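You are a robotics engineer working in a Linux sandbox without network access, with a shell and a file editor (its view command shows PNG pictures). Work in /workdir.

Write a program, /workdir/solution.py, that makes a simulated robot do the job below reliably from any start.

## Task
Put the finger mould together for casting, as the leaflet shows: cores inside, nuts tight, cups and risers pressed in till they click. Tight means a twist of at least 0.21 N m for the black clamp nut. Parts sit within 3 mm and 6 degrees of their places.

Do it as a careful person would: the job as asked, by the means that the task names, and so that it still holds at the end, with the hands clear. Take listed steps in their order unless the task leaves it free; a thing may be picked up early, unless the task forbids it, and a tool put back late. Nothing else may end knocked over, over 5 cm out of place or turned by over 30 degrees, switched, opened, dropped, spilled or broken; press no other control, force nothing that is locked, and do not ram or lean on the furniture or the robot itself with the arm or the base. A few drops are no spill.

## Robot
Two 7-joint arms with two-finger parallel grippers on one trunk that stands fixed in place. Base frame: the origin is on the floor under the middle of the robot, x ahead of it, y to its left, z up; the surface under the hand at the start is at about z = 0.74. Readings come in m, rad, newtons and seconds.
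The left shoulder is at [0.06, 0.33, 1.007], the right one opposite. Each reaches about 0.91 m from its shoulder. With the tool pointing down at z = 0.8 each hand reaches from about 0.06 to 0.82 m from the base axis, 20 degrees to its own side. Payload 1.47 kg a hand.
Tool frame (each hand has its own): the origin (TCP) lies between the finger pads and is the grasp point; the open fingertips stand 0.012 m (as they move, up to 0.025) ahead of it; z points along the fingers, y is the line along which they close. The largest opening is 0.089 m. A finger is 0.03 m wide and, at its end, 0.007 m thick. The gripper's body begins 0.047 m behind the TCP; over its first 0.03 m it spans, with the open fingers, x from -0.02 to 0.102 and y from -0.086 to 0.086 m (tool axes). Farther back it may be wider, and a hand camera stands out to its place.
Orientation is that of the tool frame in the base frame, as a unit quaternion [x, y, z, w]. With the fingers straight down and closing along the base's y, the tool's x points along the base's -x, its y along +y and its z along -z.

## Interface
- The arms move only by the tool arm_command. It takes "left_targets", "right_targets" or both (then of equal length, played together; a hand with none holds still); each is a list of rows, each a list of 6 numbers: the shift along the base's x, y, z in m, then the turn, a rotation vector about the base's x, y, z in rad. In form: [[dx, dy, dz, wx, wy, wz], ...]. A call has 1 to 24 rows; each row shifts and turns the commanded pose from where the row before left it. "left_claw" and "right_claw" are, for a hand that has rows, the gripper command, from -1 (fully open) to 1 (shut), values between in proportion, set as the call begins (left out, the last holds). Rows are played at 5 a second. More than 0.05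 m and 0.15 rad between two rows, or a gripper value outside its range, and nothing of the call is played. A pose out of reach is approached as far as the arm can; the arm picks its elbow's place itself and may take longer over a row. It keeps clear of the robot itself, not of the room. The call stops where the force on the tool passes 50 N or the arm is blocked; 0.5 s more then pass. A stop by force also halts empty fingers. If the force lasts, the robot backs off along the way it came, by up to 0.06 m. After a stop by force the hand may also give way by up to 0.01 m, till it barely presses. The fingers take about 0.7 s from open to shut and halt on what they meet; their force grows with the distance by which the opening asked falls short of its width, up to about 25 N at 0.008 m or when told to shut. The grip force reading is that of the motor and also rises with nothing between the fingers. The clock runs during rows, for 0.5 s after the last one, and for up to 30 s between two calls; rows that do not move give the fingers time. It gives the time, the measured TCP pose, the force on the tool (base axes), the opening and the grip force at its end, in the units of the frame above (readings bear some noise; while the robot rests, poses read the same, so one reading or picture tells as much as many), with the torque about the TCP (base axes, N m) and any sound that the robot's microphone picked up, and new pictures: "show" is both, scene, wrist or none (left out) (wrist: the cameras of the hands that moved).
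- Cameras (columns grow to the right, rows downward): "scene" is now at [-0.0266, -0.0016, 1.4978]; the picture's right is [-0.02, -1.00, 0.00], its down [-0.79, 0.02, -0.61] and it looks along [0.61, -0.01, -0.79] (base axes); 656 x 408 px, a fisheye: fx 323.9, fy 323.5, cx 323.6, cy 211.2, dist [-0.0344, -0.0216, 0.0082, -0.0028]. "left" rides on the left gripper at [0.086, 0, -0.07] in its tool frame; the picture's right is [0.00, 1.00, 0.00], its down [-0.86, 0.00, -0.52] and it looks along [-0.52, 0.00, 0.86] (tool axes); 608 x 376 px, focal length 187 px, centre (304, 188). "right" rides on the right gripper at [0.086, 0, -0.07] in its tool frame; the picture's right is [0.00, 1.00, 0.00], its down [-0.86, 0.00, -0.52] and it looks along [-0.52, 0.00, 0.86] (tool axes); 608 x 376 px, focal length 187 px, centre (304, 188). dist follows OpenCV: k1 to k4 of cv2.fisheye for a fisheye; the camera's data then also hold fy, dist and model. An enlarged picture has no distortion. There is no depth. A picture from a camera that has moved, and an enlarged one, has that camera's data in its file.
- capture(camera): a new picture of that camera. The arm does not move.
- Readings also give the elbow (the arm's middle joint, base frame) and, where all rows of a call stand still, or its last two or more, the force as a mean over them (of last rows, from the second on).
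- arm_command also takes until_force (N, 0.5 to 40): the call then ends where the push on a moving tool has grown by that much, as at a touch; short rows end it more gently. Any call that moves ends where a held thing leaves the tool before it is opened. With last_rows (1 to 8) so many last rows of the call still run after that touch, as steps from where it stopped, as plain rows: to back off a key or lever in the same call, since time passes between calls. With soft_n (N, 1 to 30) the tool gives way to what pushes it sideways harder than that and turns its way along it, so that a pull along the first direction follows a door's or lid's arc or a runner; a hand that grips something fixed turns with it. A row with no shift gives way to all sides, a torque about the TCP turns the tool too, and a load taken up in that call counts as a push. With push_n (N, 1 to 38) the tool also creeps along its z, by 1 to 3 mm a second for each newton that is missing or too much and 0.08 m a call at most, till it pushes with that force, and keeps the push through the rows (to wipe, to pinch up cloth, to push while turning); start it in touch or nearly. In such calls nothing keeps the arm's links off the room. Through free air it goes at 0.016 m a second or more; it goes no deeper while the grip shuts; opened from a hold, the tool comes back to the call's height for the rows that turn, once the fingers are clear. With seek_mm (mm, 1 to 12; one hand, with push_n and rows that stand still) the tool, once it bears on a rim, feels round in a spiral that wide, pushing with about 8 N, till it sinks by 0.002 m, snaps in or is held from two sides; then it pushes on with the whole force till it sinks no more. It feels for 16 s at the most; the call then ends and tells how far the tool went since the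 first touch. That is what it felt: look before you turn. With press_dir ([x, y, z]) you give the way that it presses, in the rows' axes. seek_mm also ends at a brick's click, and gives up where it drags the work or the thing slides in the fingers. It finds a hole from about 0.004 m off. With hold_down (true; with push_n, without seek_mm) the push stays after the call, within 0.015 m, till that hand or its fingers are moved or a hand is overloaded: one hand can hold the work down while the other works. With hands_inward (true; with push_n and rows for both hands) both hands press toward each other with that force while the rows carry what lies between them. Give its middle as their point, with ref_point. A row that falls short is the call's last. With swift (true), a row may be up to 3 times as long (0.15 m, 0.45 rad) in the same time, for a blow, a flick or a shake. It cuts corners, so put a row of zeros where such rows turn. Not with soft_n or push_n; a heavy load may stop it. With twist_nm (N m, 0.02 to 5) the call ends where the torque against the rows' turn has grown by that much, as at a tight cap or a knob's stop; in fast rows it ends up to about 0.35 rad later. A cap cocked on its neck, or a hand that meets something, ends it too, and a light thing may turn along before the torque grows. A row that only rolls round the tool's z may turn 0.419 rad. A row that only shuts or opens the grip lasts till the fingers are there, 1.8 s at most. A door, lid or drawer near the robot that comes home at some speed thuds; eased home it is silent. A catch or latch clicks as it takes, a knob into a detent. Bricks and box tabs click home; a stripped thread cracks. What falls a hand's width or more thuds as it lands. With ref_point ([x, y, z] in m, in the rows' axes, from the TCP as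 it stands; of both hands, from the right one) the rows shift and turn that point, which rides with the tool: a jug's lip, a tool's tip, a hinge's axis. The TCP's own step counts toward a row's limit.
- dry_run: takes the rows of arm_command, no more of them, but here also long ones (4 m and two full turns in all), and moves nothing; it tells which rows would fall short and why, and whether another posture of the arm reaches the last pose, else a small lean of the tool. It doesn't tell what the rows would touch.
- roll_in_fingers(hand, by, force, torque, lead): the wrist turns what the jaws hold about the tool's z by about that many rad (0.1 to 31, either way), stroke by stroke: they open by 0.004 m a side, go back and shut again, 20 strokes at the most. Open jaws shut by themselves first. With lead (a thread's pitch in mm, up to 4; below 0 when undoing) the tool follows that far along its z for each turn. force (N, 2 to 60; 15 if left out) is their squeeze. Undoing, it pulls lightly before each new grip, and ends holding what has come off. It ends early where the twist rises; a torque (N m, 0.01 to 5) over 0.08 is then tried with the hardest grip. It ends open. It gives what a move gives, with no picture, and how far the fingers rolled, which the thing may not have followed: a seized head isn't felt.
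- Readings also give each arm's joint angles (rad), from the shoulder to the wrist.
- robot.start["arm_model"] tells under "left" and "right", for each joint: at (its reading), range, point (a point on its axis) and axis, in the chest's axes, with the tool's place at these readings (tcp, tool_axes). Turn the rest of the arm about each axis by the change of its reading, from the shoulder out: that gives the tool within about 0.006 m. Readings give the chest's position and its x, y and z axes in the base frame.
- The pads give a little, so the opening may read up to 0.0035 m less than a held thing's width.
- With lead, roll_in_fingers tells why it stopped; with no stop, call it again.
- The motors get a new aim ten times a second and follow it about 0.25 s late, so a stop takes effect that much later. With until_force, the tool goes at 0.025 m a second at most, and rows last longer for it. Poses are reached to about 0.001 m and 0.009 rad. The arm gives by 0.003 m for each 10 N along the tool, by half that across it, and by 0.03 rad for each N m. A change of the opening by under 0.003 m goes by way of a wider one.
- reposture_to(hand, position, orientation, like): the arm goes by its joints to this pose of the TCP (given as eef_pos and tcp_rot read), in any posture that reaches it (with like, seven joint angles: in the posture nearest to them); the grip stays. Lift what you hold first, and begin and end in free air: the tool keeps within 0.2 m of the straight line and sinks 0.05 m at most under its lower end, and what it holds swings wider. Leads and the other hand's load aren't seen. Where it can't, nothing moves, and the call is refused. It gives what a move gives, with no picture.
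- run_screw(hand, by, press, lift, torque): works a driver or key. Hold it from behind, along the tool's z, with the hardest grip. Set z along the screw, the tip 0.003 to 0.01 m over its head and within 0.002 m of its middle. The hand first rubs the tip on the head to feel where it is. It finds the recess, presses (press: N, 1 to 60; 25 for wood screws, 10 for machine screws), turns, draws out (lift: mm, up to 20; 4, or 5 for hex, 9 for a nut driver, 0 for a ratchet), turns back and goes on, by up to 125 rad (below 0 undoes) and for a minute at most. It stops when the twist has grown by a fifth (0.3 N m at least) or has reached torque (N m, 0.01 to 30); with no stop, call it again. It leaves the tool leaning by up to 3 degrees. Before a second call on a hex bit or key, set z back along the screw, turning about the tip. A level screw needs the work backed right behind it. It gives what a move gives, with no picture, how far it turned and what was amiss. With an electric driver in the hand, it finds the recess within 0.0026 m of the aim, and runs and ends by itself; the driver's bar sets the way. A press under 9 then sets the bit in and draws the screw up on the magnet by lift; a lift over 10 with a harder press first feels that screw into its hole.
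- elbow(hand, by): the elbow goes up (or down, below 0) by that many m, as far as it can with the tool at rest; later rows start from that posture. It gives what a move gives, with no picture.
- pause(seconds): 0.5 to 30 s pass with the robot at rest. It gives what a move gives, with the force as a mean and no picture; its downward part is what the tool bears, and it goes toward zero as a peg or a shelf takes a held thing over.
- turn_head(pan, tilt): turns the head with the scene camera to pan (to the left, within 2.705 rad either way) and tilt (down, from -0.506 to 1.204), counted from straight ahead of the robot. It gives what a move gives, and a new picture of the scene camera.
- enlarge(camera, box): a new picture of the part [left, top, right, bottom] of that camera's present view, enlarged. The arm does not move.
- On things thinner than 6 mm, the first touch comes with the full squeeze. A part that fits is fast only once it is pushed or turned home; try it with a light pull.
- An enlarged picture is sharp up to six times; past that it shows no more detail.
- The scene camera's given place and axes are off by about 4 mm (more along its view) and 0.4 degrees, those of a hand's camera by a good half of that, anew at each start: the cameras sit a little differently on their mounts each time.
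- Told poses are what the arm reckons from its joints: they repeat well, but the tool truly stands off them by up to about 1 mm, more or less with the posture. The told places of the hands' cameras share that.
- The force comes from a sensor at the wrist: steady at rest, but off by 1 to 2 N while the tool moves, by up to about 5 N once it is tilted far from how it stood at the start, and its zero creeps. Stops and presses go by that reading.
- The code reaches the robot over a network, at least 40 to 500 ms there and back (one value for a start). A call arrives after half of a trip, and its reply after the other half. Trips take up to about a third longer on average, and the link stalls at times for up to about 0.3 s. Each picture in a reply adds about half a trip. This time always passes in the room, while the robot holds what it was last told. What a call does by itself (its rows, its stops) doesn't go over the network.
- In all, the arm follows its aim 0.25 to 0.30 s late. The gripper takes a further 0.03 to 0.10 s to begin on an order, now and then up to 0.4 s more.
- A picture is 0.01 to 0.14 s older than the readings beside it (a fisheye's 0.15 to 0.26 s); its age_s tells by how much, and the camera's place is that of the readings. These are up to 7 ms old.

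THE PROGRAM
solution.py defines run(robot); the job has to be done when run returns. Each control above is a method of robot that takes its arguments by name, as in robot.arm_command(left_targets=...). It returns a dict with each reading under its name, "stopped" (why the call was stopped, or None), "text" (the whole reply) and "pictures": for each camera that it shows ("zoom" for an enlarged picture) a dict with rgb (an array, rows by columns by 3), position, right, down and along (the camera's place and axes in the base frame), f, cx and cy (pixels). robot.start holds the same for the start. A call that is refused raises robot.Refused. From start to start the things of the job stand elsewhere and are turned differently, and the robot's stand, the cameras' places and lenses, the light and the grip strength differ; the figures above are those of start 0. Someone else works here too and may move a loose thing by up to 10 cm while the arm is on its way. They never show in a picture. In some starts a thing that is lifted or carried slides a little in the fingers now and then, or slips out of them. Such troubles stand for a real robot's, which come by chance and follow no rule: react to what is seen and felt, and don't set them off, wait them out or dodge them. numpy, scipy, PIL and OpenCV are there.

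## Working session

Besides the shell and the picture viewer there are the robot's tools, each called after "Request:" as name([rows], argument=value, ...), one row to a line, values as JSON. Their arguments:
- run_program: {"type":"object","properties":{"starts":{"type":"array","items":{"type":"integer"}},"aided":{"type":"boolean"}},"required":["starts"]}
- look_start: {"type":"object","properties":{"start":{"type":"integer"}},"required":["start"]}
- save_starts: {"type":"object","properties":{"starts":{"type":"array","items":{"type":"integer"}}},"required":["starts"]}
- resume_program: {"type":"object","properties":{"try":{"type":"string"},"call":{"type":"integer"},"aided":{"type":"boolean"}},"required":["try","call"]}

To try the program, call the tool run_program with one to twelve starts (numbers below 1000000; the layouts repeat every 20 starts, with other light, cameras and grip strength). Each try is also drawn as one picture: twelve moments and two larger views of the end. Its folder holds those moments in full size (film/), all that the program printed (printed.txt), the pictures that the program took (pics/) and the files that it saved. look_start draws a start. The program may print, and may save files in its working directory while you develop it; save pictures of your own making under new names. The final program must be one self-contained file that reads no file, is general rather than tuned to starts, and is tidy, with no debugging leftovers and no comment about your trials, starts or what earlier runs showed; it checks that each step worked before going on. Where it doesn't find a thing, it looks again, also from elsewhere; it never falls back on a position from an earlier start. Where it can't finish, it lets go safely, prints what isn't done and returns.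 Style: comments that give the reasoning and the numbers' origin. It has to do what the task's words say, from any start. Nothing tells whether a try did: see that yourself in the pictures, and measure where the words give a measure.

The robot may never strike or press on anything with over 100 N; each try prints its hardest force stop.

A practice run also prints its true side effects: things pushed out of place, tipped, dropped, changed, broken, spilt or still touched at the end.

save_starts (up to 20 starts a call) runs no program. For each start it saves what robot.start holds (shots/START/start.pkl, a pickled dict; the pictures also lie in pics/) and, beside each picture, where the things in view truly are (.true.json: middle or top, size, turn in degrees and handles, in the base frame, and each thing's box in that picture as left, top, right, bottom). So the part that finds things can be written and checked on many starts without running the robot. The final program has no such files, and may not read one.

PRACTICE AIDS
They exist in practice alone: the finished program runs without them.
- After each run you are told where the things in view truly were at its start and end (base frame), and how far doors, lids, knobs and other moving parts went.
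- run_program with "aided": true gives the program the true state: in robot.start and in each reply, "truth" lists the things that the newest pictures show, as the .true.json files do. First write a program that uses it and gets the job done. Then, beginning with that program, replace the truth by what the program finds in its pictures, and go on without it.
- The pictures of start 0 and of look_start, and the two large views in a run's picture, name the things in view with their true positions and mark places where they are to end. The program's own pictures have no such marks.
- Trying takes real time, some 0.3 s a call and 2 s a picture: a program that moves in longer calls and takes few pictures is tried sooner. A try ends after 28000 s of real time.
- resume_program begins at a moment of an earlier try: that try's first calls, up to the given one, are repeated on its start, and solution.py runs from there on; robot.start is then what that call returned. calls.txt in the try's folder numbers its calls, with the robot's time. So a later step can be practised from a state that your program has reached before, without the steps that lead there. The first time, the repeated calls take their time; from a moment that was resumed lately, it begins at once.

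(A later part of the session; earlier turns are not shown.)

```bash
cd /workdir; cat src/c_vision.py
```

```text
# ---------------------------------------------------------------------------
# Seeing: a shape is first matched roughly on a level plane, then its pose is
# fitted to the edges in one or more pictures.
# ---------------------------------------------------------------------------

# Sideways clearances by which grasps are ranked: from a close fit up to ample room.
MARGINS = np.array([0, 1.5, 3, 6, 11]) * MM


def disc(radius):
    reach = np.arange(-int(radius), int(radius) + 1)
    return (np.hypot(*np.meshgrid(reach, reach)) <= radius + 0.01).astype(np.uint8)


def lookup(image, uv):
    uv = np.asarray(uv, np.float32)
    return cv2.remap(image, uv[..., 0], uv[..., 1], cv2.INTER_LINEAR)


def slopes(rgb, blur):
    """Each colour's slope along the columns and rows, as a share of the brightness there."""
    smooth = cv2.GaussianBlur(rgb.astype(np.float32), (0, 0), blur)
    level = cv2.blur(smooth.mean(2), (9, 9))[..., None] + 25
    # Soft shadows and shading have slopes too; taking off the wider mean leaves the sharp ones.
    sharp = smooth - 0.8 * cv2.GaussianBlur(smooth, (0, 0), 3 * blur + 1)
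    return [cv2.Sobel(sharp, cv2.CV_32F, dx, 1 - dx, scale=1 / 8) / level for dx in (1, 0)]


class View:
    """An undistorted picture and the pose of its camera (right, down, along)."""

    def __init__(self, picture, stand=np.eye(4), blinds=()):
        axes = Rotation.from_matrix(np.array([picture[k] for k in ("right", "down", "along")]).T).as_matrix()
        self.told = pose(picture["position"], axes)
        self.frame = stand @ self.told
        self.rgb, self.f = picture["rgb"], picture["f"]
        self.centre = np.array([picture["cx"], picture["cy"]]) - 0.5
        self.size = np.array(self.rgb.shape[1::-1])
        self.blinds = list(blinds)

    @cached_property
    def slopes(self):
        return slopes(self.rgb, 1.0)

    @cached_property
    def faint(self):
        """The slope that the picture's grain alone reaches."""
        return max(0.004, 3 * np.median(np.linalg.norm(self.slopes[0][::3, ::3], axis=2)))

    @property
    def eye(self):
        return self.frame[:3, 3]

    def project(self, points):
        q = (points - self.eye) @ self.frame[:3, :3]
        return self.centre + self.f * q[..., :2] / np.maximum(q[..., 2:], 1e-3)

    def on_plane(self, uv, height):
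        rays = np.c_[(uv - self.centre) / self.f, np.ones(len(uv))] @ self.frame[:3, :3].T
        return self.eye + rays * (height - self.eye[2]) / rays[:, 2:]

    def holds(self, uv, margin=4):
        return np.all((uv > margin) & (uv < self.size - 1 - margin), -1)

    def hidden(self, points, others=()):
        """Whether the camera's own fingers or other things hide these points."""
        hidden = np.zeros(len(points), bool)
        for thing in [*self.blinds, *others]:
            back = inverse(thing.pose)
            hidden |= thing.shape.hides(carry(back, points), carry(back, self.eye))
        return hidden

    def edges(self, shape, T, others=()):
        points, tangents, weight = shape.outline(carry(inverse(T), self.eye))
        points, tangents = carry(T, points), tangents @ T[:3, :3].T
        seen = self.holds(self.project(points)) & ~self.hidden(points, others)
        return points[seen], tangents[seen], weight[seen]

    def snap(self, points, tangents, reach):
        """For each model point the likeliest edge across it: normals, shifts (px), trust (0 to 1)."""
        uv = self.project(points)
        along = unit(self.project(points + 0.1 * MM * tangents) - uv)
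        normal = along[:, ::-1] * [1, -1]
        step = 0.5 if reach < 8 else 1.0
        s = np.arange(-np.ceil(reach / step) - 1, np.ceil(reach / step) + 2) * step
        spots = uv[:, None] + normal[:, None] * s[:, None]
        du, dv = (sum(lookup(g, spots + k * along[:, None]) for k in (-1.5, 0, 1.5)) / 3 for g in self.slopes)
        across = np.linalg.norm(du * normal[:, :1, None] + dv * normal[:, 1:, None], axis=2)
        lengthwise = np.linalg.norm(du * along[:, :1, None] + dv * along[:, 1:, None], axis=2)
        left, mid, right = across[:, :-2], across[:, 1:-1], across[:, 2:]
        strength = np.maximum(mid - 1.5 * lengthwise[:, 1:-1], 0) * ((mid >= left) & (mid > right))
        # Sharpening leaves weak echoes beside a strong edge; they must not count as edges.
        strength *= mid > 0.4 * ndimage.maximum_filter1d(mid, int(9 / step), axis=1)
        trust = strength ** 2 / (strength ** 2 + (1.5 * self.faint) ** 2)
        best = np.argmax(trust * strength ** 0.2 * np.exp(-(s[1:-1] / reach) ** 2), 1)
        a, b, c, trust = (v[np.arange(len(uv)), best] for v in (left, mid, right, trust))
        shift = s[1:-1][best] + step * np.clip(0.5 * (c - a) / np.maximum(2 * b - a - c, 1e-9), -1, 1)
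        return normal, shift, trust


class Thing:
    """A shape at a pose, and the share of its edges that the pictures bear out. As long as it has only
    been seen from afar, eye tells from where: its place is least sure along that line."""

    def __init__(self, shape, T, score=1.0, eye=None):
        self.shape, self.pose, self.score, self.eye = shape, T, score, eye

    @property
    def middle(self):
        return carry(self.pose, self.shape.middle)

    @property
    def corners(self):
        return carry(self.pose, np.vstack([solid.corners for solid in self.shape.solids]))

    @property
    def skin(self):
        return carry(self.pose, self.shape.skin)

    @cached_property
    def roofs(self):
        """The first cell of a 1 mm grid, and the heights of its top on that grid for each of the MARGINS."""
        def cells(points, spare):
            return (np.round(points[:, :2].min(0) / MM - spare).astype(int), np.round(points[:, :2].max(0) / MM + spare).astype(int))

        first, last = cells(self.corners, MARGINS[-1] / MM + 3)
        top = np.zeros(last - first, np.float32)
        for solid in self.shape.solids:
            low, high = cells(carry(self.pose, solid.corners), 2)
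            feet = np.moveaxis(np.mgrid[low[0]:high[0], low[1]:high[1], :1][..., 0], 0, -1) * MM
            patch = top[tuple(map(slice, low - first, high - first))]
            patch[:] = np.maximum(patch, solid.roof(carry(inverse(self.pose), feet), self.pose[2, :3]))
        return first, [cv2.dilate(top, disc(margin / MM)) for margin in MARGINS]


class Terrain:
    """The height of the table and of what stands on it, as a map with 1 mm cells."""
    FIRST, SIZE = np.array([0, -800]), np.array([1000, 1700])

    def __init__(self, things):
        self.things, self.maps = things, {}

    def map(self, level):
        if level not in self.maps:
            self.maps[level] = np.full(self.SIZE, TABLE, np.float32)
            for first, roofs in (thing.roofs for thing in self.things):
                first = first - self.FIRST
                low, high = np.clip([first, first + roofs[level].shape], 0, self.SIZE)
                if np.all(high > low):
                    patch = self.maps[level][tuple(map(slice, low, high))]
                    patch[:] = np.maximum(patch, roofs[level][tuple(map(slice, low - first, high - first))])
        return self.maps[level]

    def under(self, points, level=0):
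        """The height under each point, with all things grown sideways by MARGINS[level]."""
        i, j = (np.clip(points[..., k] / MM + 0.5 - self.FIRST[k], 0, self.SIZE[k] - 1).astype(int) for k in (0, 1))
        return self.map(level)[i, j]


def fit(shape, start, views, loose, swing, reach=3 * MM, axes=np.eye(3), pivot=None, others=(), prior=None):
    """Fit a pose to the edges. loose (m) and swing (rad) tell how far, along and about the given
    axes, it may stray from the prior; reach is how far off the start's edges may be."""
    prior = start if prior is None else prior
    pivot = shape.middle if pivot is None else pivot
    stiff = np.zeros((6, 6))
    stiff[:3, :3] = axes.T / (np.ones(3) * loose)[:, None]
    stiff[3:, 3:] = axes.T / (np.ones(3) * swing)[:, None]
    scales = [v.f / np.linalg.norm(v.eye - carry(start, shape.middle)) for v in views]
    T = start
    for stage in reach * np.array([1, 0.7, 0.45, 0.25, 0.12, 0]):
        about = carry(T, pivot)
        rows, shifts, weights, widths, shown = [], [], [], [], []
        for view, scale in zip(views, scales):
            points, tangents, weight = view.edges(shape, T, others)
            if len(points) < 8:
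                continue
            width = max(stage * scale, 1.5, 0.4 * MM * scale)
            normal, shift, trust = view.snap(points, tangents, width)
            uv = view.project(points)
            pull = np.stack([np.sum((view.project(points + 1e-5 * e) - uv) * normal, 1) for e in np.eye(3)], 1) / 1e-5
            # Edges err together (blur, bevels), so a picture counts as 20 readings of 0.1 mm + 0.3 px.
            noise = 0.3 + 0.1 * MM * scale
            rows.append(np.hstack([pull, np.cross(points - about, pull)]) / noise)
            shifts.append(shift / noise)
            weights.append(weight * trust * min(1, 20 / weight.sum()))
            widths.append(np.full(len(points), 0.4 * width / noise))
            close = np.abs(shift) < 1.0 + 0.25 * MM * scale
            shown.append([np.sum(weight * np.minimum(1, 1.4 * trust) * close), weight.sum()])
        if not rows:
            return Thing(shape, start, 0.0)
        J, r, w, c = np.vstack(rows), *map(np.concatenate, (shifts, weights, widths))
        stray = np.r_[about - carry(prior, pivot), rotvec(T[:3, :3] @ prior[:3, :3].T)]
        x = np.zeros(6)
        for tighten in (2, 1.4, 1, 1):
            W = J.T * (w / (1 + ((r - J @ x) / (c * tighten)) ** 2) ** 2)
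            # A little damping keeps a weakly seen direction from leaping.
            damping = np.diag([1 / reach] * 3 + [shape.radius / reach] * 3) ** 2
            x = np.linalg.solve(W @ J + stiff.T @ stiff + damping, W @ r - stiff.T @ stiff @ stray)
        T = shifted(turned(T, x[3:], about), x[:3])
    matched, total = np.sum(shown, 0)
    return Thing(shape, T, matched / total)
```

```bash
cd /workdir; cat src/d_find.py; cat dev/dbg.py; cat dev/lg.sh
```

```text
# ---------------------------------------------------------------------------
# Finding the things on the table.
# ---------------------------------------------------------------------------

def mosaic(views, low, high, grain=0.55 * MM):
    """Pictures from one eye, joined into a view that looks straight down on a part of the table."""
    def lens(f, centre):
        return np.array([[f, 0, centre[0]], [0, f, centre[1]], [0, 0, 1]])

    eye = views[0].eye
    size = np.round((np.subtract(high, low))[::-1] / grain).astype(int)
    f, centre = (eye[2] - TABLE) / grain, (high - eye[:2])[::-1] / grain
    total = np.zeros((size[1], size[0], 4), np.float32)
    for view in views:
        H = lens(view.f, view.centre) @ view.frame[:3, :3].T @ np.array([-EY, -EX, -EZ]) @ np.linalg.inv(lens(f, centre))
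        across, down = (np.minimum(np.arange(n), np.arange(n)[::-1]).clip(0, 60) ** 2 for n in view.size)
        feather = np.outer(down, across).astype(np.float32)[..., None]
        total += cv2.warpPerspective(np.dstack([view.rgb * feather, feather]), H, tuple(size),
                                     flags=cv2.INTER_LINEAR | cv2.WARP_INVERSE_MAP)
    plain = np.median(views[0].rgb, (0, 1)).astype(np.float32)
    rgb = ((total[..., :3] + plain) / (total[..., 3:] + 1)).astype(np.uint8)
    return View(dict(rgb=rgb, f=f, cx=centre[0] + 0.5, cy=centre[1] + 0.5, position=eye,
                     right=-EY, down=-EX, along=-EZ), blinds=views[0].blinds)


def paints(rgb):
    """Masks of the parts' colours. Ratios hold in any light; colour casts move them by about 0.1."""
    r, g, b = np.moveaxis(np.log(cv2.blur(rgb, (3, 3)).astype(np.float32) + 8), 2, 0)
    dark = np.maximum(r, b) < np.percentile(g[::4, ::4], 70) - 0.55
    masks = {"red": (r - g > 0.5) & (g - b < 0.3), "orange": (r - b > 0.7) & (g - b > 0.25),
             "blue": (b - r > 0.45) & (b - g > 0.12), "black": dark & (np.abs(r - b) < 0.3),
             "grey": ~dark & (np.abs(r - b) < 0.35), "dark": dark}
    return {name: mask.astype(np.uint8) for name, mask in masks.items()}


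# The tilts (degrees) at which a part can rest on a level: where two of its rims touch it, or a face.
TILTS = {DOWEL: (0, 90), RISER: (0, 90, 180), CUP: (0, 68.3, 180), NUT: (0, 90, 47, 180), CORE: (0, 90, 180, 270)}


def bottom(shape, T):
    rims = np.vstack([shape.hoops[:, :3]] + [solid.corners for solid in shape.solids if isinstance(solid, Prism)])
    return carry(T, rims)[:, 2].min()


def resting(shape, tilt=0.0):
    """The shape tipped by tilt (degrees) about its y, with its middle over the origin, lying on z = 0."""
    T = pose(R=turn(EY * np.radians(tilt)))
    return shifted(T, (-carry(T, shape.middle)[0], 0, -bottom(shape, T)))


def levelled(shape, T):
    """T, tipped about the part's middle into the nearest of its TILTS."""
    side = EX if shape is CORE else unit(T[2, :3] * [1, 1, 0])
    ups = [T[:3, :3] @ (np.sin(tilt) * side + np.cos(tilt) * EZ) for tilt in np.radians(TILTS.get(shape, (0,)) + (180,) * (shape is DOWEL))]
    return turned(T, between(max(ups, key=lambda up: up[2]), EZ), carry(T, shape.middle))


def spun(T, count, span=2 * np.pi, first=0.0):
    return [flat(0, 0, 0, first + span * k / count) @ T for k in range(count)]


def ways_to_lie(shape):
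    """The poses to look for, in groups. The tilts are those at which two rims of a part touch the table."""
    if shape is RACK:
        return [spun(np.eye(4), 33, 1.32, -0.64)]
    if shape in (PLATE, ORANGE, GREY, BLOCK):
        return [spun(np.eye(4), 60, np.pi)]
    tilts = TILTS.get(shape, (0,))
    lying = [spun(resting(shape, tilt), *((18, np.pi) if shape is DOWEL else (30,))) for tilt in tilts if tilt % 180]
    return [[resting(shape, tilt) for tilt in tilts if not tilt % 180]] + lying


def settle(thing, views, others=(), reach=3 * MM):
    """Fit a thing that rests on something level. A core rests on anything, at any slant."""
    if thing.shape is CORE:
        return fit(CORE, thing.pose, views, 0.01, 0.15, reach, others=others)
    upright = thing.pose[2, 2] > 0.99
    return fit(thing.shape, thing.pose, views, (0.02, 0.02, 0.0005 if upright else 0.0015),
               (0.004, 0.004, 0.3) if upright else (0.04, 0.04, 0.3), reach, others=others)


def grounded(thing, eye, others):
    """A fit leaves height and tilt a little off. A part that nearly rests on a level is made to rest on it."""
    if thing.shape is CORE:
        return thing
    T = levelled(thing.shape, thing.pose)
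    rise = Terrain([other for other in others if other.shape is not CORE]).under(thing.middle) - bottom(thing.shape, T)
    if gap(T, thing.pose)[1] > 0.1 or abs(rise) > 2.5 * MM:
        return thing
    return Thing(thing.shape, slid(T, thing.middle, eye, rise), thing.score)


def best(things):
    return max(things, key=lambda thing: thing.score)


def core_poses(head, tip, eye, slack):
    """Poses of a core whose ends are seen from the eye in line with these two points."""
    poses = []
    for head_height in TABLE + np.arange(0, 76, 3) * MM:
        for tip_height in TABLE + np.arange(0, 140, 3) * MM:
            a, b = (eye + (p - eye) * (z - eye[2]) / (p[2] - eye[2]) for p, z in ((head, head_height), (tip, tip_height)))
            if abs(np.linalg.norm(b - a) - CORE_LENGTH) < slack:
                y = unit(b - a)
                x = unit(np.cross(y, EZ + 1e-6 * EX))
                poses.append(pose((a + b) / 2, np.array([x, y, np.cross(x, y)]).T))
    return poses


def rolled(T):
    return [T @ pose(R=turn(EY * k * np.pi / 2)) for k in range(4)]


class Search:
    """Slides outlines over a mosaic and counts how many of their points meet an edge of the right slant."""
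    SLANTS = 12

    def __init__(self, view):
        self.view, self.paints = view, paints(view.rgb)
        du, dv = view.slopes
        uu, uv, vv = (np.einsum("ijk,ijk->ij", a, b) for a, b in ((du, du), (du, dv), (dv, dv)))
        self.edges = np.zeros((self.SLANTS, *uu.shape), np.uint8)
        for k in range(self.SLANTS):
            c, s = (float(v) for v in heading(k * np.pi / self.SLANTS)[:2])
            across = np.maximum(uu * c * c + 2 * uv * c * s + vv * s * s, 0)
            strength = np.maximum(np.sqrt(across) - 1.5 * np.sqrt(np.maximum(uu + vv - across, 0)), 0)
            strength *= strength > 0.4 * cv2.dilate(strength, np.ones((9, 9)))
            self.edges[k] = 255 * strength ** 2 / (strength ** 2 + float(1.5 * view.faint) ** 2)
        for blind in view.blinds:
            self.claim(blind, True)

    def claim(self, thing, whole):
        """What one thing explains can't count for another: its edges, or all that it covers."""
        used = np.zeros(self.edges.shape[1:], np.uint8)
        for solid in thing.shape.solids if whole else ():
            corners = self.view.project(carry(thing.pose, solid.corners)).clip(-1e4, 1e4)
            cv2.fillConvexPoly(used, cv2.convexHull(corners.astype(np.int32)), 1)
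        for mask in self.paints.values():
            mask[used > 0] = 0
        points, tangents, _ = self.view.edges(thing.shape, thing.pose)
        dashes = self.view.project(points[:, None] + tangents[:, None] * thing.shape.step * np.array([[-0.5], [0.5]]))
        cv2.polylines(used, dashes.round().astype(np.int32), False, 1, 5)
        self.edges[:, used > 0] = 0

    def scores(self, maps, shape, T, places):
        """The match of the shape at T, shifted to each of these places, which lie on one level."""
        view, centre = self.view, places.mean(0)
        points, tangents, weight = shape.outline(carry(inverse(T), view.eye - centre))
        points, tangents = carry(T, points) + centre, tangents @ T[:3, :3].T
        pick = np.flatnonzero(view.holds(view.project(points), -300))
        pick = pick[::max(1, len(pick) // 45)]
        if len(pick) < 10:
            return np.zeros(len(places))
        uv = view.project(points[pick])
        along = view.project(points[pick] + MM * tangents[pick]) - uv
        slant = np.round(np.arctan2(along[:, 0], -along[:, 1]) * self.SLANTS / np.pi) % self.SLANTS
        # Looking straight down, a shift over the table is a shift in the picture, scaled by the height.
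        scale = np.float32(view.f / (points[pick, 2] - view.eye[2]))
        u, v = (np.outer(np.float32(places[:, 1 - k] - centre[1 - k]), scale) + np.float32(uv[:, k]) for k in (0, 1))
        v = v.clip(0, int(view.size[1]) - 1) + np.float32(slant * view.size[1])
        return cv2.remap(maps, u, v, cv2.INTER_NEAREST) @ np.float32(weight[pick] / weight[pick].sum()) / 127 - 1

    def candidates(self, shape, floor, count):
        """The likeliest poses of a shape, count for each way to lie; floor gives the ground's height at points."""
        view, big = self.view, shape.radius > 0.05
        # Big shapes are tried in coarser steps. Where edges are dense any outline meets some,
        # so the local mean is taken off.
        step, spread = (7, 11) if big else (3, 5)
        wide = (cv2.dilate(edges, np.ones((spread, spread))) for edges in self.edges)
        maps = np.vstack([cv2.addWeighted(w, 0.5, cv2.blur(w, (31, 31)), -0.3, 127) for w in wide])
        likely = self.paints[shape.paint] if shape.paint else np.ones_like(self.paints["grey"])
        likely = cv2.dilate(likely, np.ones((13, 13)))
        if not big:
            likely *= cv2.blur(self.edges.max(0), (61, 61)) > 10
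        uv = np.argwhere(likely[::step, ::step])[:, ::-1] * step
        uv = uv[view.holds(uv, 35)]
        places = view.on_plane(uv, TABLE + min(shape.middle[2], 0.02))
        places[:, 2] = floor(places)
        found = []
        for poses in ways_to_lie(shape):
            # An outline changes with the angle of view, so it is drawn anew for each patch of the table.
            width = 0.6 if big else 0.33 if len(poses) > 2 else 0.1
            patches = np.floor(places[:, :2] / (view.eye[2] - TABLE) / width) @ [1, 100]
            patches += 1e4 * np.round(places[:, 2] / (3 * MM))
            top, which = np.zeros(len(places)), np.zeros(len(places), int)
            for patch in np.unique(patches):
                near = np.flatnonzero(patches == patch)[:32000]
                table = np.array([self.scores(maps, shape, T, places[near]) for T in poses])
                top[near], which[near] = table.max(0), table.argmax(0)
            for _ in range(count):
                if top.max(initial=0) > 0.2:
                    k = top.argmax()
                    found.append(Thing(shape, shifted(poses[which[k]], places[k]), top[k]))
                    top[np.linalg.norm(places - places[k], axis=1) < 0.015] = 0
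        return found

    def large(self, shape, height=0.0):
        """The one thing of this shape, standing so high over the table, or None."""
        view, level = self.view, TABLE + height
        guesses = [guess.pose for guess in self.candidates(shape, lambda places: level, 3)]
        if shape in (ORANGE, GREY):
            guesses += [T @ flat(0, 0, 0, np.pi) for T in guesses]
        # The head camera's height is some mm off, which shows in a big thing's size: its height is left
        # free in the fit, and it is then slid along the line of sight to the level where it must be.
        fits = [fit(shape, T, [view], (0.02, 0.02, 0.005), (0.008, 0.008, 0.3), 5 * MM) for T in guesses]
        if not fits or best(fits).score < 0.45:
            return None
        thing = best(fits)
        self.claim(thing, False)
        return Thing(shape, flat(*view.on_plane(view.project(thing.pose[None, :3, 3]), level)[0], yaw_of(thing.pose)), thing.score)

    def leaflet(self, beyond):
        """The card's foot is the straight step from table to white, 0.42 m long, behind x = beyond."""
        light = np.log(cv2.blur(self.view.rgb.mean(2).astype(np.float32), (3, 3)) + 8)
        x, along = np.meshgrid(beyond + np.arange(0, 0.3, 0.002), np.arange(-0.5, 0.7, 0.004), indexing="ij")
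        found = []
        for yaw in np.arange(-0.4, 0.4, 0.008):
            feet = x[..., None] * EX + TABLE * EZ + along[..., None] * heading(yaw + np.pi / 2)
            inside, outside = (self.view.project(feet + by * MM * heading(yaw)) for by in (3, -7))
            step = np.clip(lookup(light, inside) - lookup(light, outside), -0.12, 0.12) * self.view.holds(outside)
            step = ndimage.uniform_filter1d(step, 105, axis=1, mode="constant")
            k = np.unravel_index(step.argmax(), step.shape)
            found.append(Thing(LEAFLET, flat(*feet[k] - 2 * MM * heading(yaw), yaw), step[k] / 0.12))
        if best(found).score < 0.4:
            return None
        self.claim(best(found), True)
        return best(found)

    def small(self, wanted, bases, refuted):
        """Parts on the table or on the bases; wanted tells how many of each shape. Like ones compete for a place."""
        view, floor, fits = self.view, Terrain(bases).under, []
        for shape, count in wanted.items():
            guesses = self.candidates(shape, floor, count + 4) if count else []
            guesses += [Thing(shape, base.pose @ pose(np.array(seat) * MM), 0.55) for base in bases
                        for seat in SEATS.get((base.shape, shape), ())]
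            for guess in guesses:
                thing = settle(guess, [view], bases, 2 * MM)
                # A rim has two edges, and a fit may lock on the wrong one: it is begun from all sides.
                for side in (EX, -EX, EY, -EY) if thing.score < 0.8 else ():
                    again = settle(Thing(shape, shifted(guess.pose, 1.5 * MM * side)), [view], bases, 1.5 * MM)
                    thing = best([thing, again])
                body = view.project(carry(thing.pose, shape.body))[None]
                painted = lookup(self.paints[shape.paint] | self.paints["blue"], body).mean()
                # Any two parallel edges look like a lying part, so that takes more evidence than a standing one.
                thing.score = (thing.score + min(guess.score, 0.7)) / 2 * min(1, painted / 0.6)
                thing.score -= 0.08 * (thing.pose[2, 2] < 0.9)
                fits.append(grounded(thing, view.eye, bases))

        def rank(thing):
            return 0.15 * sum(other.shape is thing.shape and not self.apart(thing, other) for other in refuted) - thing.score

        found = []
        for thing in sorted(fits, key=rank):
            alike = [other for other in found if other.shape is thing.shape]
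            if thing.score > 0.42 and len(alike) < wanted[thing.shape] and all(self.apart(thing, other) for other in found):
                found.append(thing)
                self.claim(thing, True)
        return found

    def apart(self, a, b):
        """Whether two small things show at different places of the picture."""
        seen = self.view.on_plane(self.view.project(np.array([a.middle, b.middle])), TABLE)
        return np.linalg.norm(seen[0] - seen[1]) > 0.8 * (a.shape.high[0] + b.shape.high[0])

    def blue_bars(self):
        """The two ends (head first) of each straight blue bar. Bars that touch are told apart by their lines."""
        blue = self.paints["blue"]
        self.edges[:, cv2.dilate(blue, disc(3)) > 0] = 0
        thin = np.uint8(blue > cv2.dilate(cv2.erode(blue, np.ones((55, 55))), np.ones((95, 95))))[::2, ::2]
        count, patches = cv2.connectedComponents(cv2.dilate(thin, disc(1)))
        bars, chance = [], np.random.default_rng(0)
        for patch in np.flatnonzero(np.bincount(patches[thin > 0], minlength=count) > 300):
            points = self.view.on_plane(2.0 * np.argwhere((patches == patch) & (thin > 0))[:, ::-1], TABLE + 0.015)
            while len(points) > 300 and len(bars) < 8:
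                a, b = points[chance.integers(len(points), size=(2, 400))]
                aside = np.cross(points[::max(1, len(points) // 800)] - a[:, None], unit(b - a + 1e-9)[:, None])[..., 2]
                k = np.argmax(np.sum(np.abs(aside) < 0.006, 1))
                middle, way = a[k], unit(b[k] - a[k])
                for _ in range(3):
                    own = np.abs(np.cross(points - middle, way)[:, 2]) < 0.014
                    middle = points[own].mean(0)
                    way = np.linalg.svd(points[own] - middle, full_matrices=False)[2][0]
                along = (points[own] - middle) @ way
                if np.sum(along < along.min() + 0.02) < np.sum(along > along.max() - 0.02):
                    along, way = -along, -way
                bars.append((middle + way * (along.min() + 3 * MM), middle + way * (along.max() - MM)))
                points = points[~own]
        return bars

    def cores(self, bars, count, things):
        """A bar's place along the line of sight is taken as the lowest at which it clears the other things."""
        found, floor = [], Terrain(things).under
        for head, tip in bars:
            if any(thing.shape is CORE and np.linalg.norm(thing.middle - (head + tip) / 2) < 0.025 for thing in things):
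                continue
            poses = core_poses(head, tip, self.view.eye, 6 * MM)
            if poses:
                spine = np.array([carry(T, np.outer(np.linspace(-0.06, 0.06, 25), EY)) for T in poses])
                sunk = np.max(floor(spine) + 4 * MM - spine[..., 2], 1)
                T = poses[np.argmin(spine[..., 2].mean(1) + 5 * np.maximum(sunk, 0))]
                found.append(best([fit(CORE, R, [self.view], (0.01, 0.01, 0.002), 0.04, 4 * MM) for R in rolled(T)]))
        return sorted([core for core in found if core.score > 0.3], key=lambda core: -core.score)[:count]

    def clutter(self, rack):
        """Boxes over the big dark patches beyond the rack: the pump and its like, up to 0.13 m tall."""
        self.claim(rack, True)
        dark = cv2.morphologyEx(cv2.morphologyEx(self.paints["dark"], cv2.MORPH_CLOSE, disc(6)), cv2.MORPH_OPEN, np.ones((35, 35)))
        boxes = []
        for u, v, width, height, _ in cv2.connectedComponentsWithStats(dark)[2][1:]:
            near, far = self.view.on_plane(np.array([[u, v + height], [u + width, v]]), TABLE)
            if near[0] > rack.middle[0] and near[1] < rack.middle[1] - 0.11:
                x, y, _ = (far - near) / MM
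                solid = box((0, max(x, 150)), (min(y, -300), 0), (0, 130))
                boxes.append(Thing(Shape("clutter", [solid], step=50), pose(near)))
        return boxes


# ======================= DEBUG =======================
import time as _time, pickle as _pickle, io as _io, traceback as _tb, base64 as _b64, zlib as _zlib
np.set_printoptions(precision=2, suppress=True, linewidth=200)
_S = dict(t=0, n=0, view=None, k=0, truth=[], depth=0)
def _log(*a):
    with open("log.txt", "a") as f: f.write(f"{_S['t']:6.0f} c{_S['n']:<4d}" + " " * _S['depth'] + " ".join(str(x) for x in a) + "\n")
_print = print
def print(*a):
    _log("PRINT", *a)
    if "in place" not in str(a[0]): _print(*a)
class _Robot:
    def __init__(self, robot): self._r, self.start, self.Refused = robot, robot.start, robot.Refused
    def __getattr__(self, name):
        def call(**k):
            try: r = getattr(self._r, name)(**k)
            except self.Refused as e:
                _S['n'] += 1; _log("REFUSED", name, str(e)[:200]); raise
            _S['n'] += 1; _S['t'] = r.get("time_s", _S['t'])
            if r.get("truth"): _S['truth'] = r["truth"]
            if r.get("stopped") or r.get("heard"): _log("  .", name, str(r.get("stopped"))[:170], "heard", r.get("heard"))
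            if name == "dry_run" and "fall short" in r["text"]: _log("  . dry", r["text"][:260])
            if name == "roll_in_fingers" or "seek_mm" in k: _log("  .", " ".join(l for l in r["text"].split("\n") if not l.startswith(("left_", "right_", "chest", "head", "time")))[:330])
            return r
        return call
def _sh(T): return f"{np.round(T[:3,3]*1000,1)} yaw {np.degrees(yaw_of(T)):.1f} z {np.round(T[:3,2],3).tolist()}"
def _true(thing):
    key = {"orange half": "orange", "grey half": "grey", "dowel": "dowel", "clamp plate": "plate", "rack": "board"}.get(thing.shape.name, thing.shape.name)
    c = [t for t in _S['truth'] if key in t.get("name", "") and not (key == "dowel" and "block" in t["name"])]
    c = [np.array(t.get("centre", t.get("middle", [9, 9, 9]))) - thing.middle for t in c]
    return f"true{-min(c, key=np.linalg.norm) * 1000}" if c else ""
def _draw(tag, things, view=None, others=()):
    view = view or _S['view']; im = view.rgb.copy()
    for f in things:
        p, t, w = view.edges(f.shape, f.pose, others)
        for q, ww in zip(view.project(p), w): cv2.circle(im, (int(q[0]*16), int(q[1]*16)), 16, (0, 255, 0) if ww > .9 else (255, 0, 255), -1, cv2.LINE_AA, 4)
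    _S['k'] += 1; name = f"d{_S['n']:04d}_{tag}.jpg".replace(" ", "_")
    cv2.putText(im, name[1:-4], (4, 14), 0, .5, (255, 255, 0), 1); cv2.imwrite(name, im[..., ::-1], [1, 85])
def _dump(name, obj):
    class P(_pickle.Pickler):
        def persistent_id(self, o):
            if isinstance(o, _Robot): return "robot"
            if isinstance(o, Shape): return next((k for k, v in globals().items() if v is o and k.isupper()), None)
            if isinstance(o, Grip): return next((s.name, g.index(o)) for s, g in GRIPS.items() if o in g)
        def reducer_override(self, o):
            if isinstance(o, Thing): return Thing, (o.shape, o.pose, o.score, o.eye)
            if isinstance(o, View): return _view, ({k: v for k, v in o.__dict__.items() if k not in ("slopes", "faint", "rgb")}, cv2.imencode(".png", o.rgb)[1])
            if o is _view or isinstance(o, type) and globals().get(o.__name__) is o: return eval, ("__import__('builtins')._G[%r]" % o.__name__,)
            return NotImplemented
    with open(name, "wb") as f: P(f).dump(obj)
def _view(d, png):
    v = View.__new__(View); v.__dict__.update(d); v.rgb = cv2.imdecode(png, 1); return v
def _load(data, robot=None):
    import builtins; builtins._G = globals()
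    class U(_pickle.Unpickler):
        def persistent_load(self, k): return robot if k == "robot" else globals()[k] if isinstance(k, str) else next(g for s, g in GRIPS.items() if s.name == k[0])[k[1]]
    return U(_io.BytesIO(data)).load()
def _wrap(cls, name, before=None, after=None):
    f = getattr(cls, name)
    def g(*a, **k):
        memo = before(*a, **k) if before else None; _S['depth'] += 1; c = _time.process_time()
        try: r = f(*a, **k)
        finally: _S['depth'] -= 1
        _S['cpu'] = _time.process_time() - c
        if after: after(r, memo, *a, **k)
        return r
    setattr(cls, name, g)
_wrap(Hand, "look", after=lambda r, m, *a, **k: _S.update(view=r))
_wrap(Hand, "calibrate", after=lambda r, m, h: _log("calibrate", h.name, r, (inverse(h.told) @ h.camera)[:3, 3] * 1000))
def _stock(r, m, room, view):
    _log(f"stock cpu {_S['cpu']:.0f}", " ".join(f"{t.shape.name}:{t.score:.2f}" for t in room.things)); _draw("survey", [t for t in room.things if t.shape.name != "clutter"], view)
_wrap(Room, "take_stock", after=_stock)
_wrap(Room, "align", after=lambda r, m, room: _log("stand", room.stand[:3, 3] * 1000, rotvec(room.stand[:3, :3]) * 1000))
_wrap(Room, "comb", before=lambda room, s: _log("comb", s.name))
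_wrap(Room, "find_near", after=lambda r, m, room, h, s, c, half: (_log("find_near", s.name, c, r), _draw("near", room.loose[-1:] if r else [])))
def _confirm(room, thing, found):
    _log(f"seen {thing.shape.name} {found.score:.2f} {_sh(found.pose)} moved {(found.middle - thing.middle) * 1000} {_true(found)}"); _draw("seen_" + thing.shape.name, [found])
    _dump(f"v{_S['n']:04d}.pkl", dict(kind="seen", view=_S['view'], thing=thing, found=found, others=room.around(thing), truth=_S['truth']))
_wrap(Room, "confirm", before=_confirm)
_match = match
def match(thing, view, others):
    r = _match(thing, view, others); _S['match'] = r
    if thing.shape in (PLATE, ORANGE, GREY, RACK, BLOCK):
        _log(f"match {thing.shape.name} {r.score:.2f} {_sh(r.pose)} moved {(r.middle - thing.middle) * 1000} {_true(r)}"); _draw("match_" + thing.shape.name, [r], view, others)
        _dump(f"v{_S['n']:04d}m.pkl", dict(kind="match", view=view, thing=thing, found=r, others=others, truth=_S['truth']))
    return r
_rm = roll_merit
def roll_merit(core, view, others):
    r = _rm(core, view, others); _S.setdefault('rm', []).append(r)
    if len(_S['rm']) == 8: _log("roll", np.reshape(_S.pop('rm'), (4, 2)).T.round(2).tolist())
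    return r
_fit = fit
def fit(*a, **k):
    r = _fit(*a, **k); _S.setdefault('fits', []).append(r); del _S['fits'][:-60]; return r
def _inhand(r, G, job, hand):
    d = G @ inverse(hand.load.G); v = _S['view']; T = v.tool @ inverse(hand.load.G); D = inverse(G) @ hand.load.G
    sc = min(_S['fits'], key=lambda f: sum(gap(f.pose, T))).score
    _log(f"in hand {sc:.2f} shift {-D[:3, 3] * 1000} turn {-rotvec(D[:3, :3]) * 1000} open {hand.opening} {_true(Thing(hand.load.shape, T))}"); _draw("hand_" + hand.load.shape.name, [Thing(hand.load.shape, T)])
    _dump(f"v{_S['n']:04d}h.pkl", dict(kind="hand", view=v, G=G, found=Thing(hand.load.shape, T, sc), grip=hand.load.grip, truth=_S['truth']))
_wrap(Job, "find_in_hand", before=lambda job, hand: hand.load.G, after=_inhand)
_wrap(Job, "lower", before=lambda job, hand, *a: hand.read('moment'), after=lambda r, m, job, hand, T, *a: _log(f"lower short {r * 1000:.1f} off {(hand.pose[:2, 3] - T[:2, 3]) * 1000} F {hand.read('contact_force')} M {m} {hand.read('moment')}"))
_wrap(Job, "take", before=lambda job, part, *a: _log("TAKE", part.shape.name, _sh(part.pose)), after=lambda h, m, *a: _log("took", h.name, "grip", GRIPS[h.load.shape].index(h.load.grip), "open", h.opening, f"cpu {_S['cpu']:.1f}"))
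_wrap(Job, "set_down", before=lambda job, h, m: _log("SET DOWN", _sh(m.T), f"cost {m.cost:.1f} tool", _sh(m.tool)))
_wrap(Job, "put_in", before=lambda job, h, m, s: _log("PUT IN", f"cost {m.cost:.1f} tool", _sh(m.tool)))
_wrap(Job, "press", after=lambda r, m, job, h: _log("press", r, h.pose[2, 3] * 1000, h.read('contact_force')))
_wrap(Job, "tighten", after=lambda r, m, job, h, T: _log("tightened, over seat", (h.pose[2, 3] - T[2, 3]) * 1000))
_check = Job.check
def _chk(job, hand, shape, place):
    try: return _check(job, hand, shape, place)
    finally:
        f = best(_S['fits'][-8 if shape is NUT else -2:]); m = Thing(shape, job.room.mould @ place)
        _log(f"check {f.score:.2f} off {(f.middle - m.middle) * 1000} z {f.pose[:3, 2]} {_true(m)}"); _draw("check_" + shape.name, [f], others=job.room.assembly)
        _dump(f"v{_S['n']:04d}c.pkl", dict(kind="check", view=_S['view'], thing=m, found=f, others=job.room.assembly, truth=_S['truth']))
Job.check = _chk
def _adv(job, step, mishaps):
    for h in job.room.hands.values(): h.state.pop("pictures", None); h.state.pop("truth", None)
    _log("ADVANCE", step.shape.name); _dump(f"s{_S['n']:04d}.pkl", (job, _S['n']))
_wrap(Job, "advance", before=_adv)
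_RESUME = None
_run = run
def run(robot):
    global Job
    robot = _Robot(robot)
    if _RESUME:
        job, _S['n'] = _load(_zlib.decompress(_b64.b64decode(_RESUME)), robot)
        job.begin = lambda: None; job.__dict__.pop("begin"); Job.begin = lambda self: None; Job.__new__ = lambda cls, *a: job; Job.__init__ = lambda *a: None
    try: _run(robot)
    except Exception: _log(_tb.format_exc()); _print(_tb.format_exc()[-600:])
    _log("END cpu", _time.process_time())
# lg.sh run [from call] [to call]: the log, short
awk -v a=${2:-0} -v b=${3:-99999} '{n=substr($2,2)+0; if(n>=a&&n<=b)print}' runs/$1/log.txt | grep -v "force on the tool changed\|it sank and bears again.*heard None\|ADVANCE\|is in place" | sed -e 's/\(left\|right\) joints allow.*went since the first touch/seek/; s/stopped in row 2 .*//; s/  */ /g; s/\[ /[/g; s/ z \[-\?0.0, -\?0.0, -\?1.0\]//' | cut -c1-${W:-170}
```

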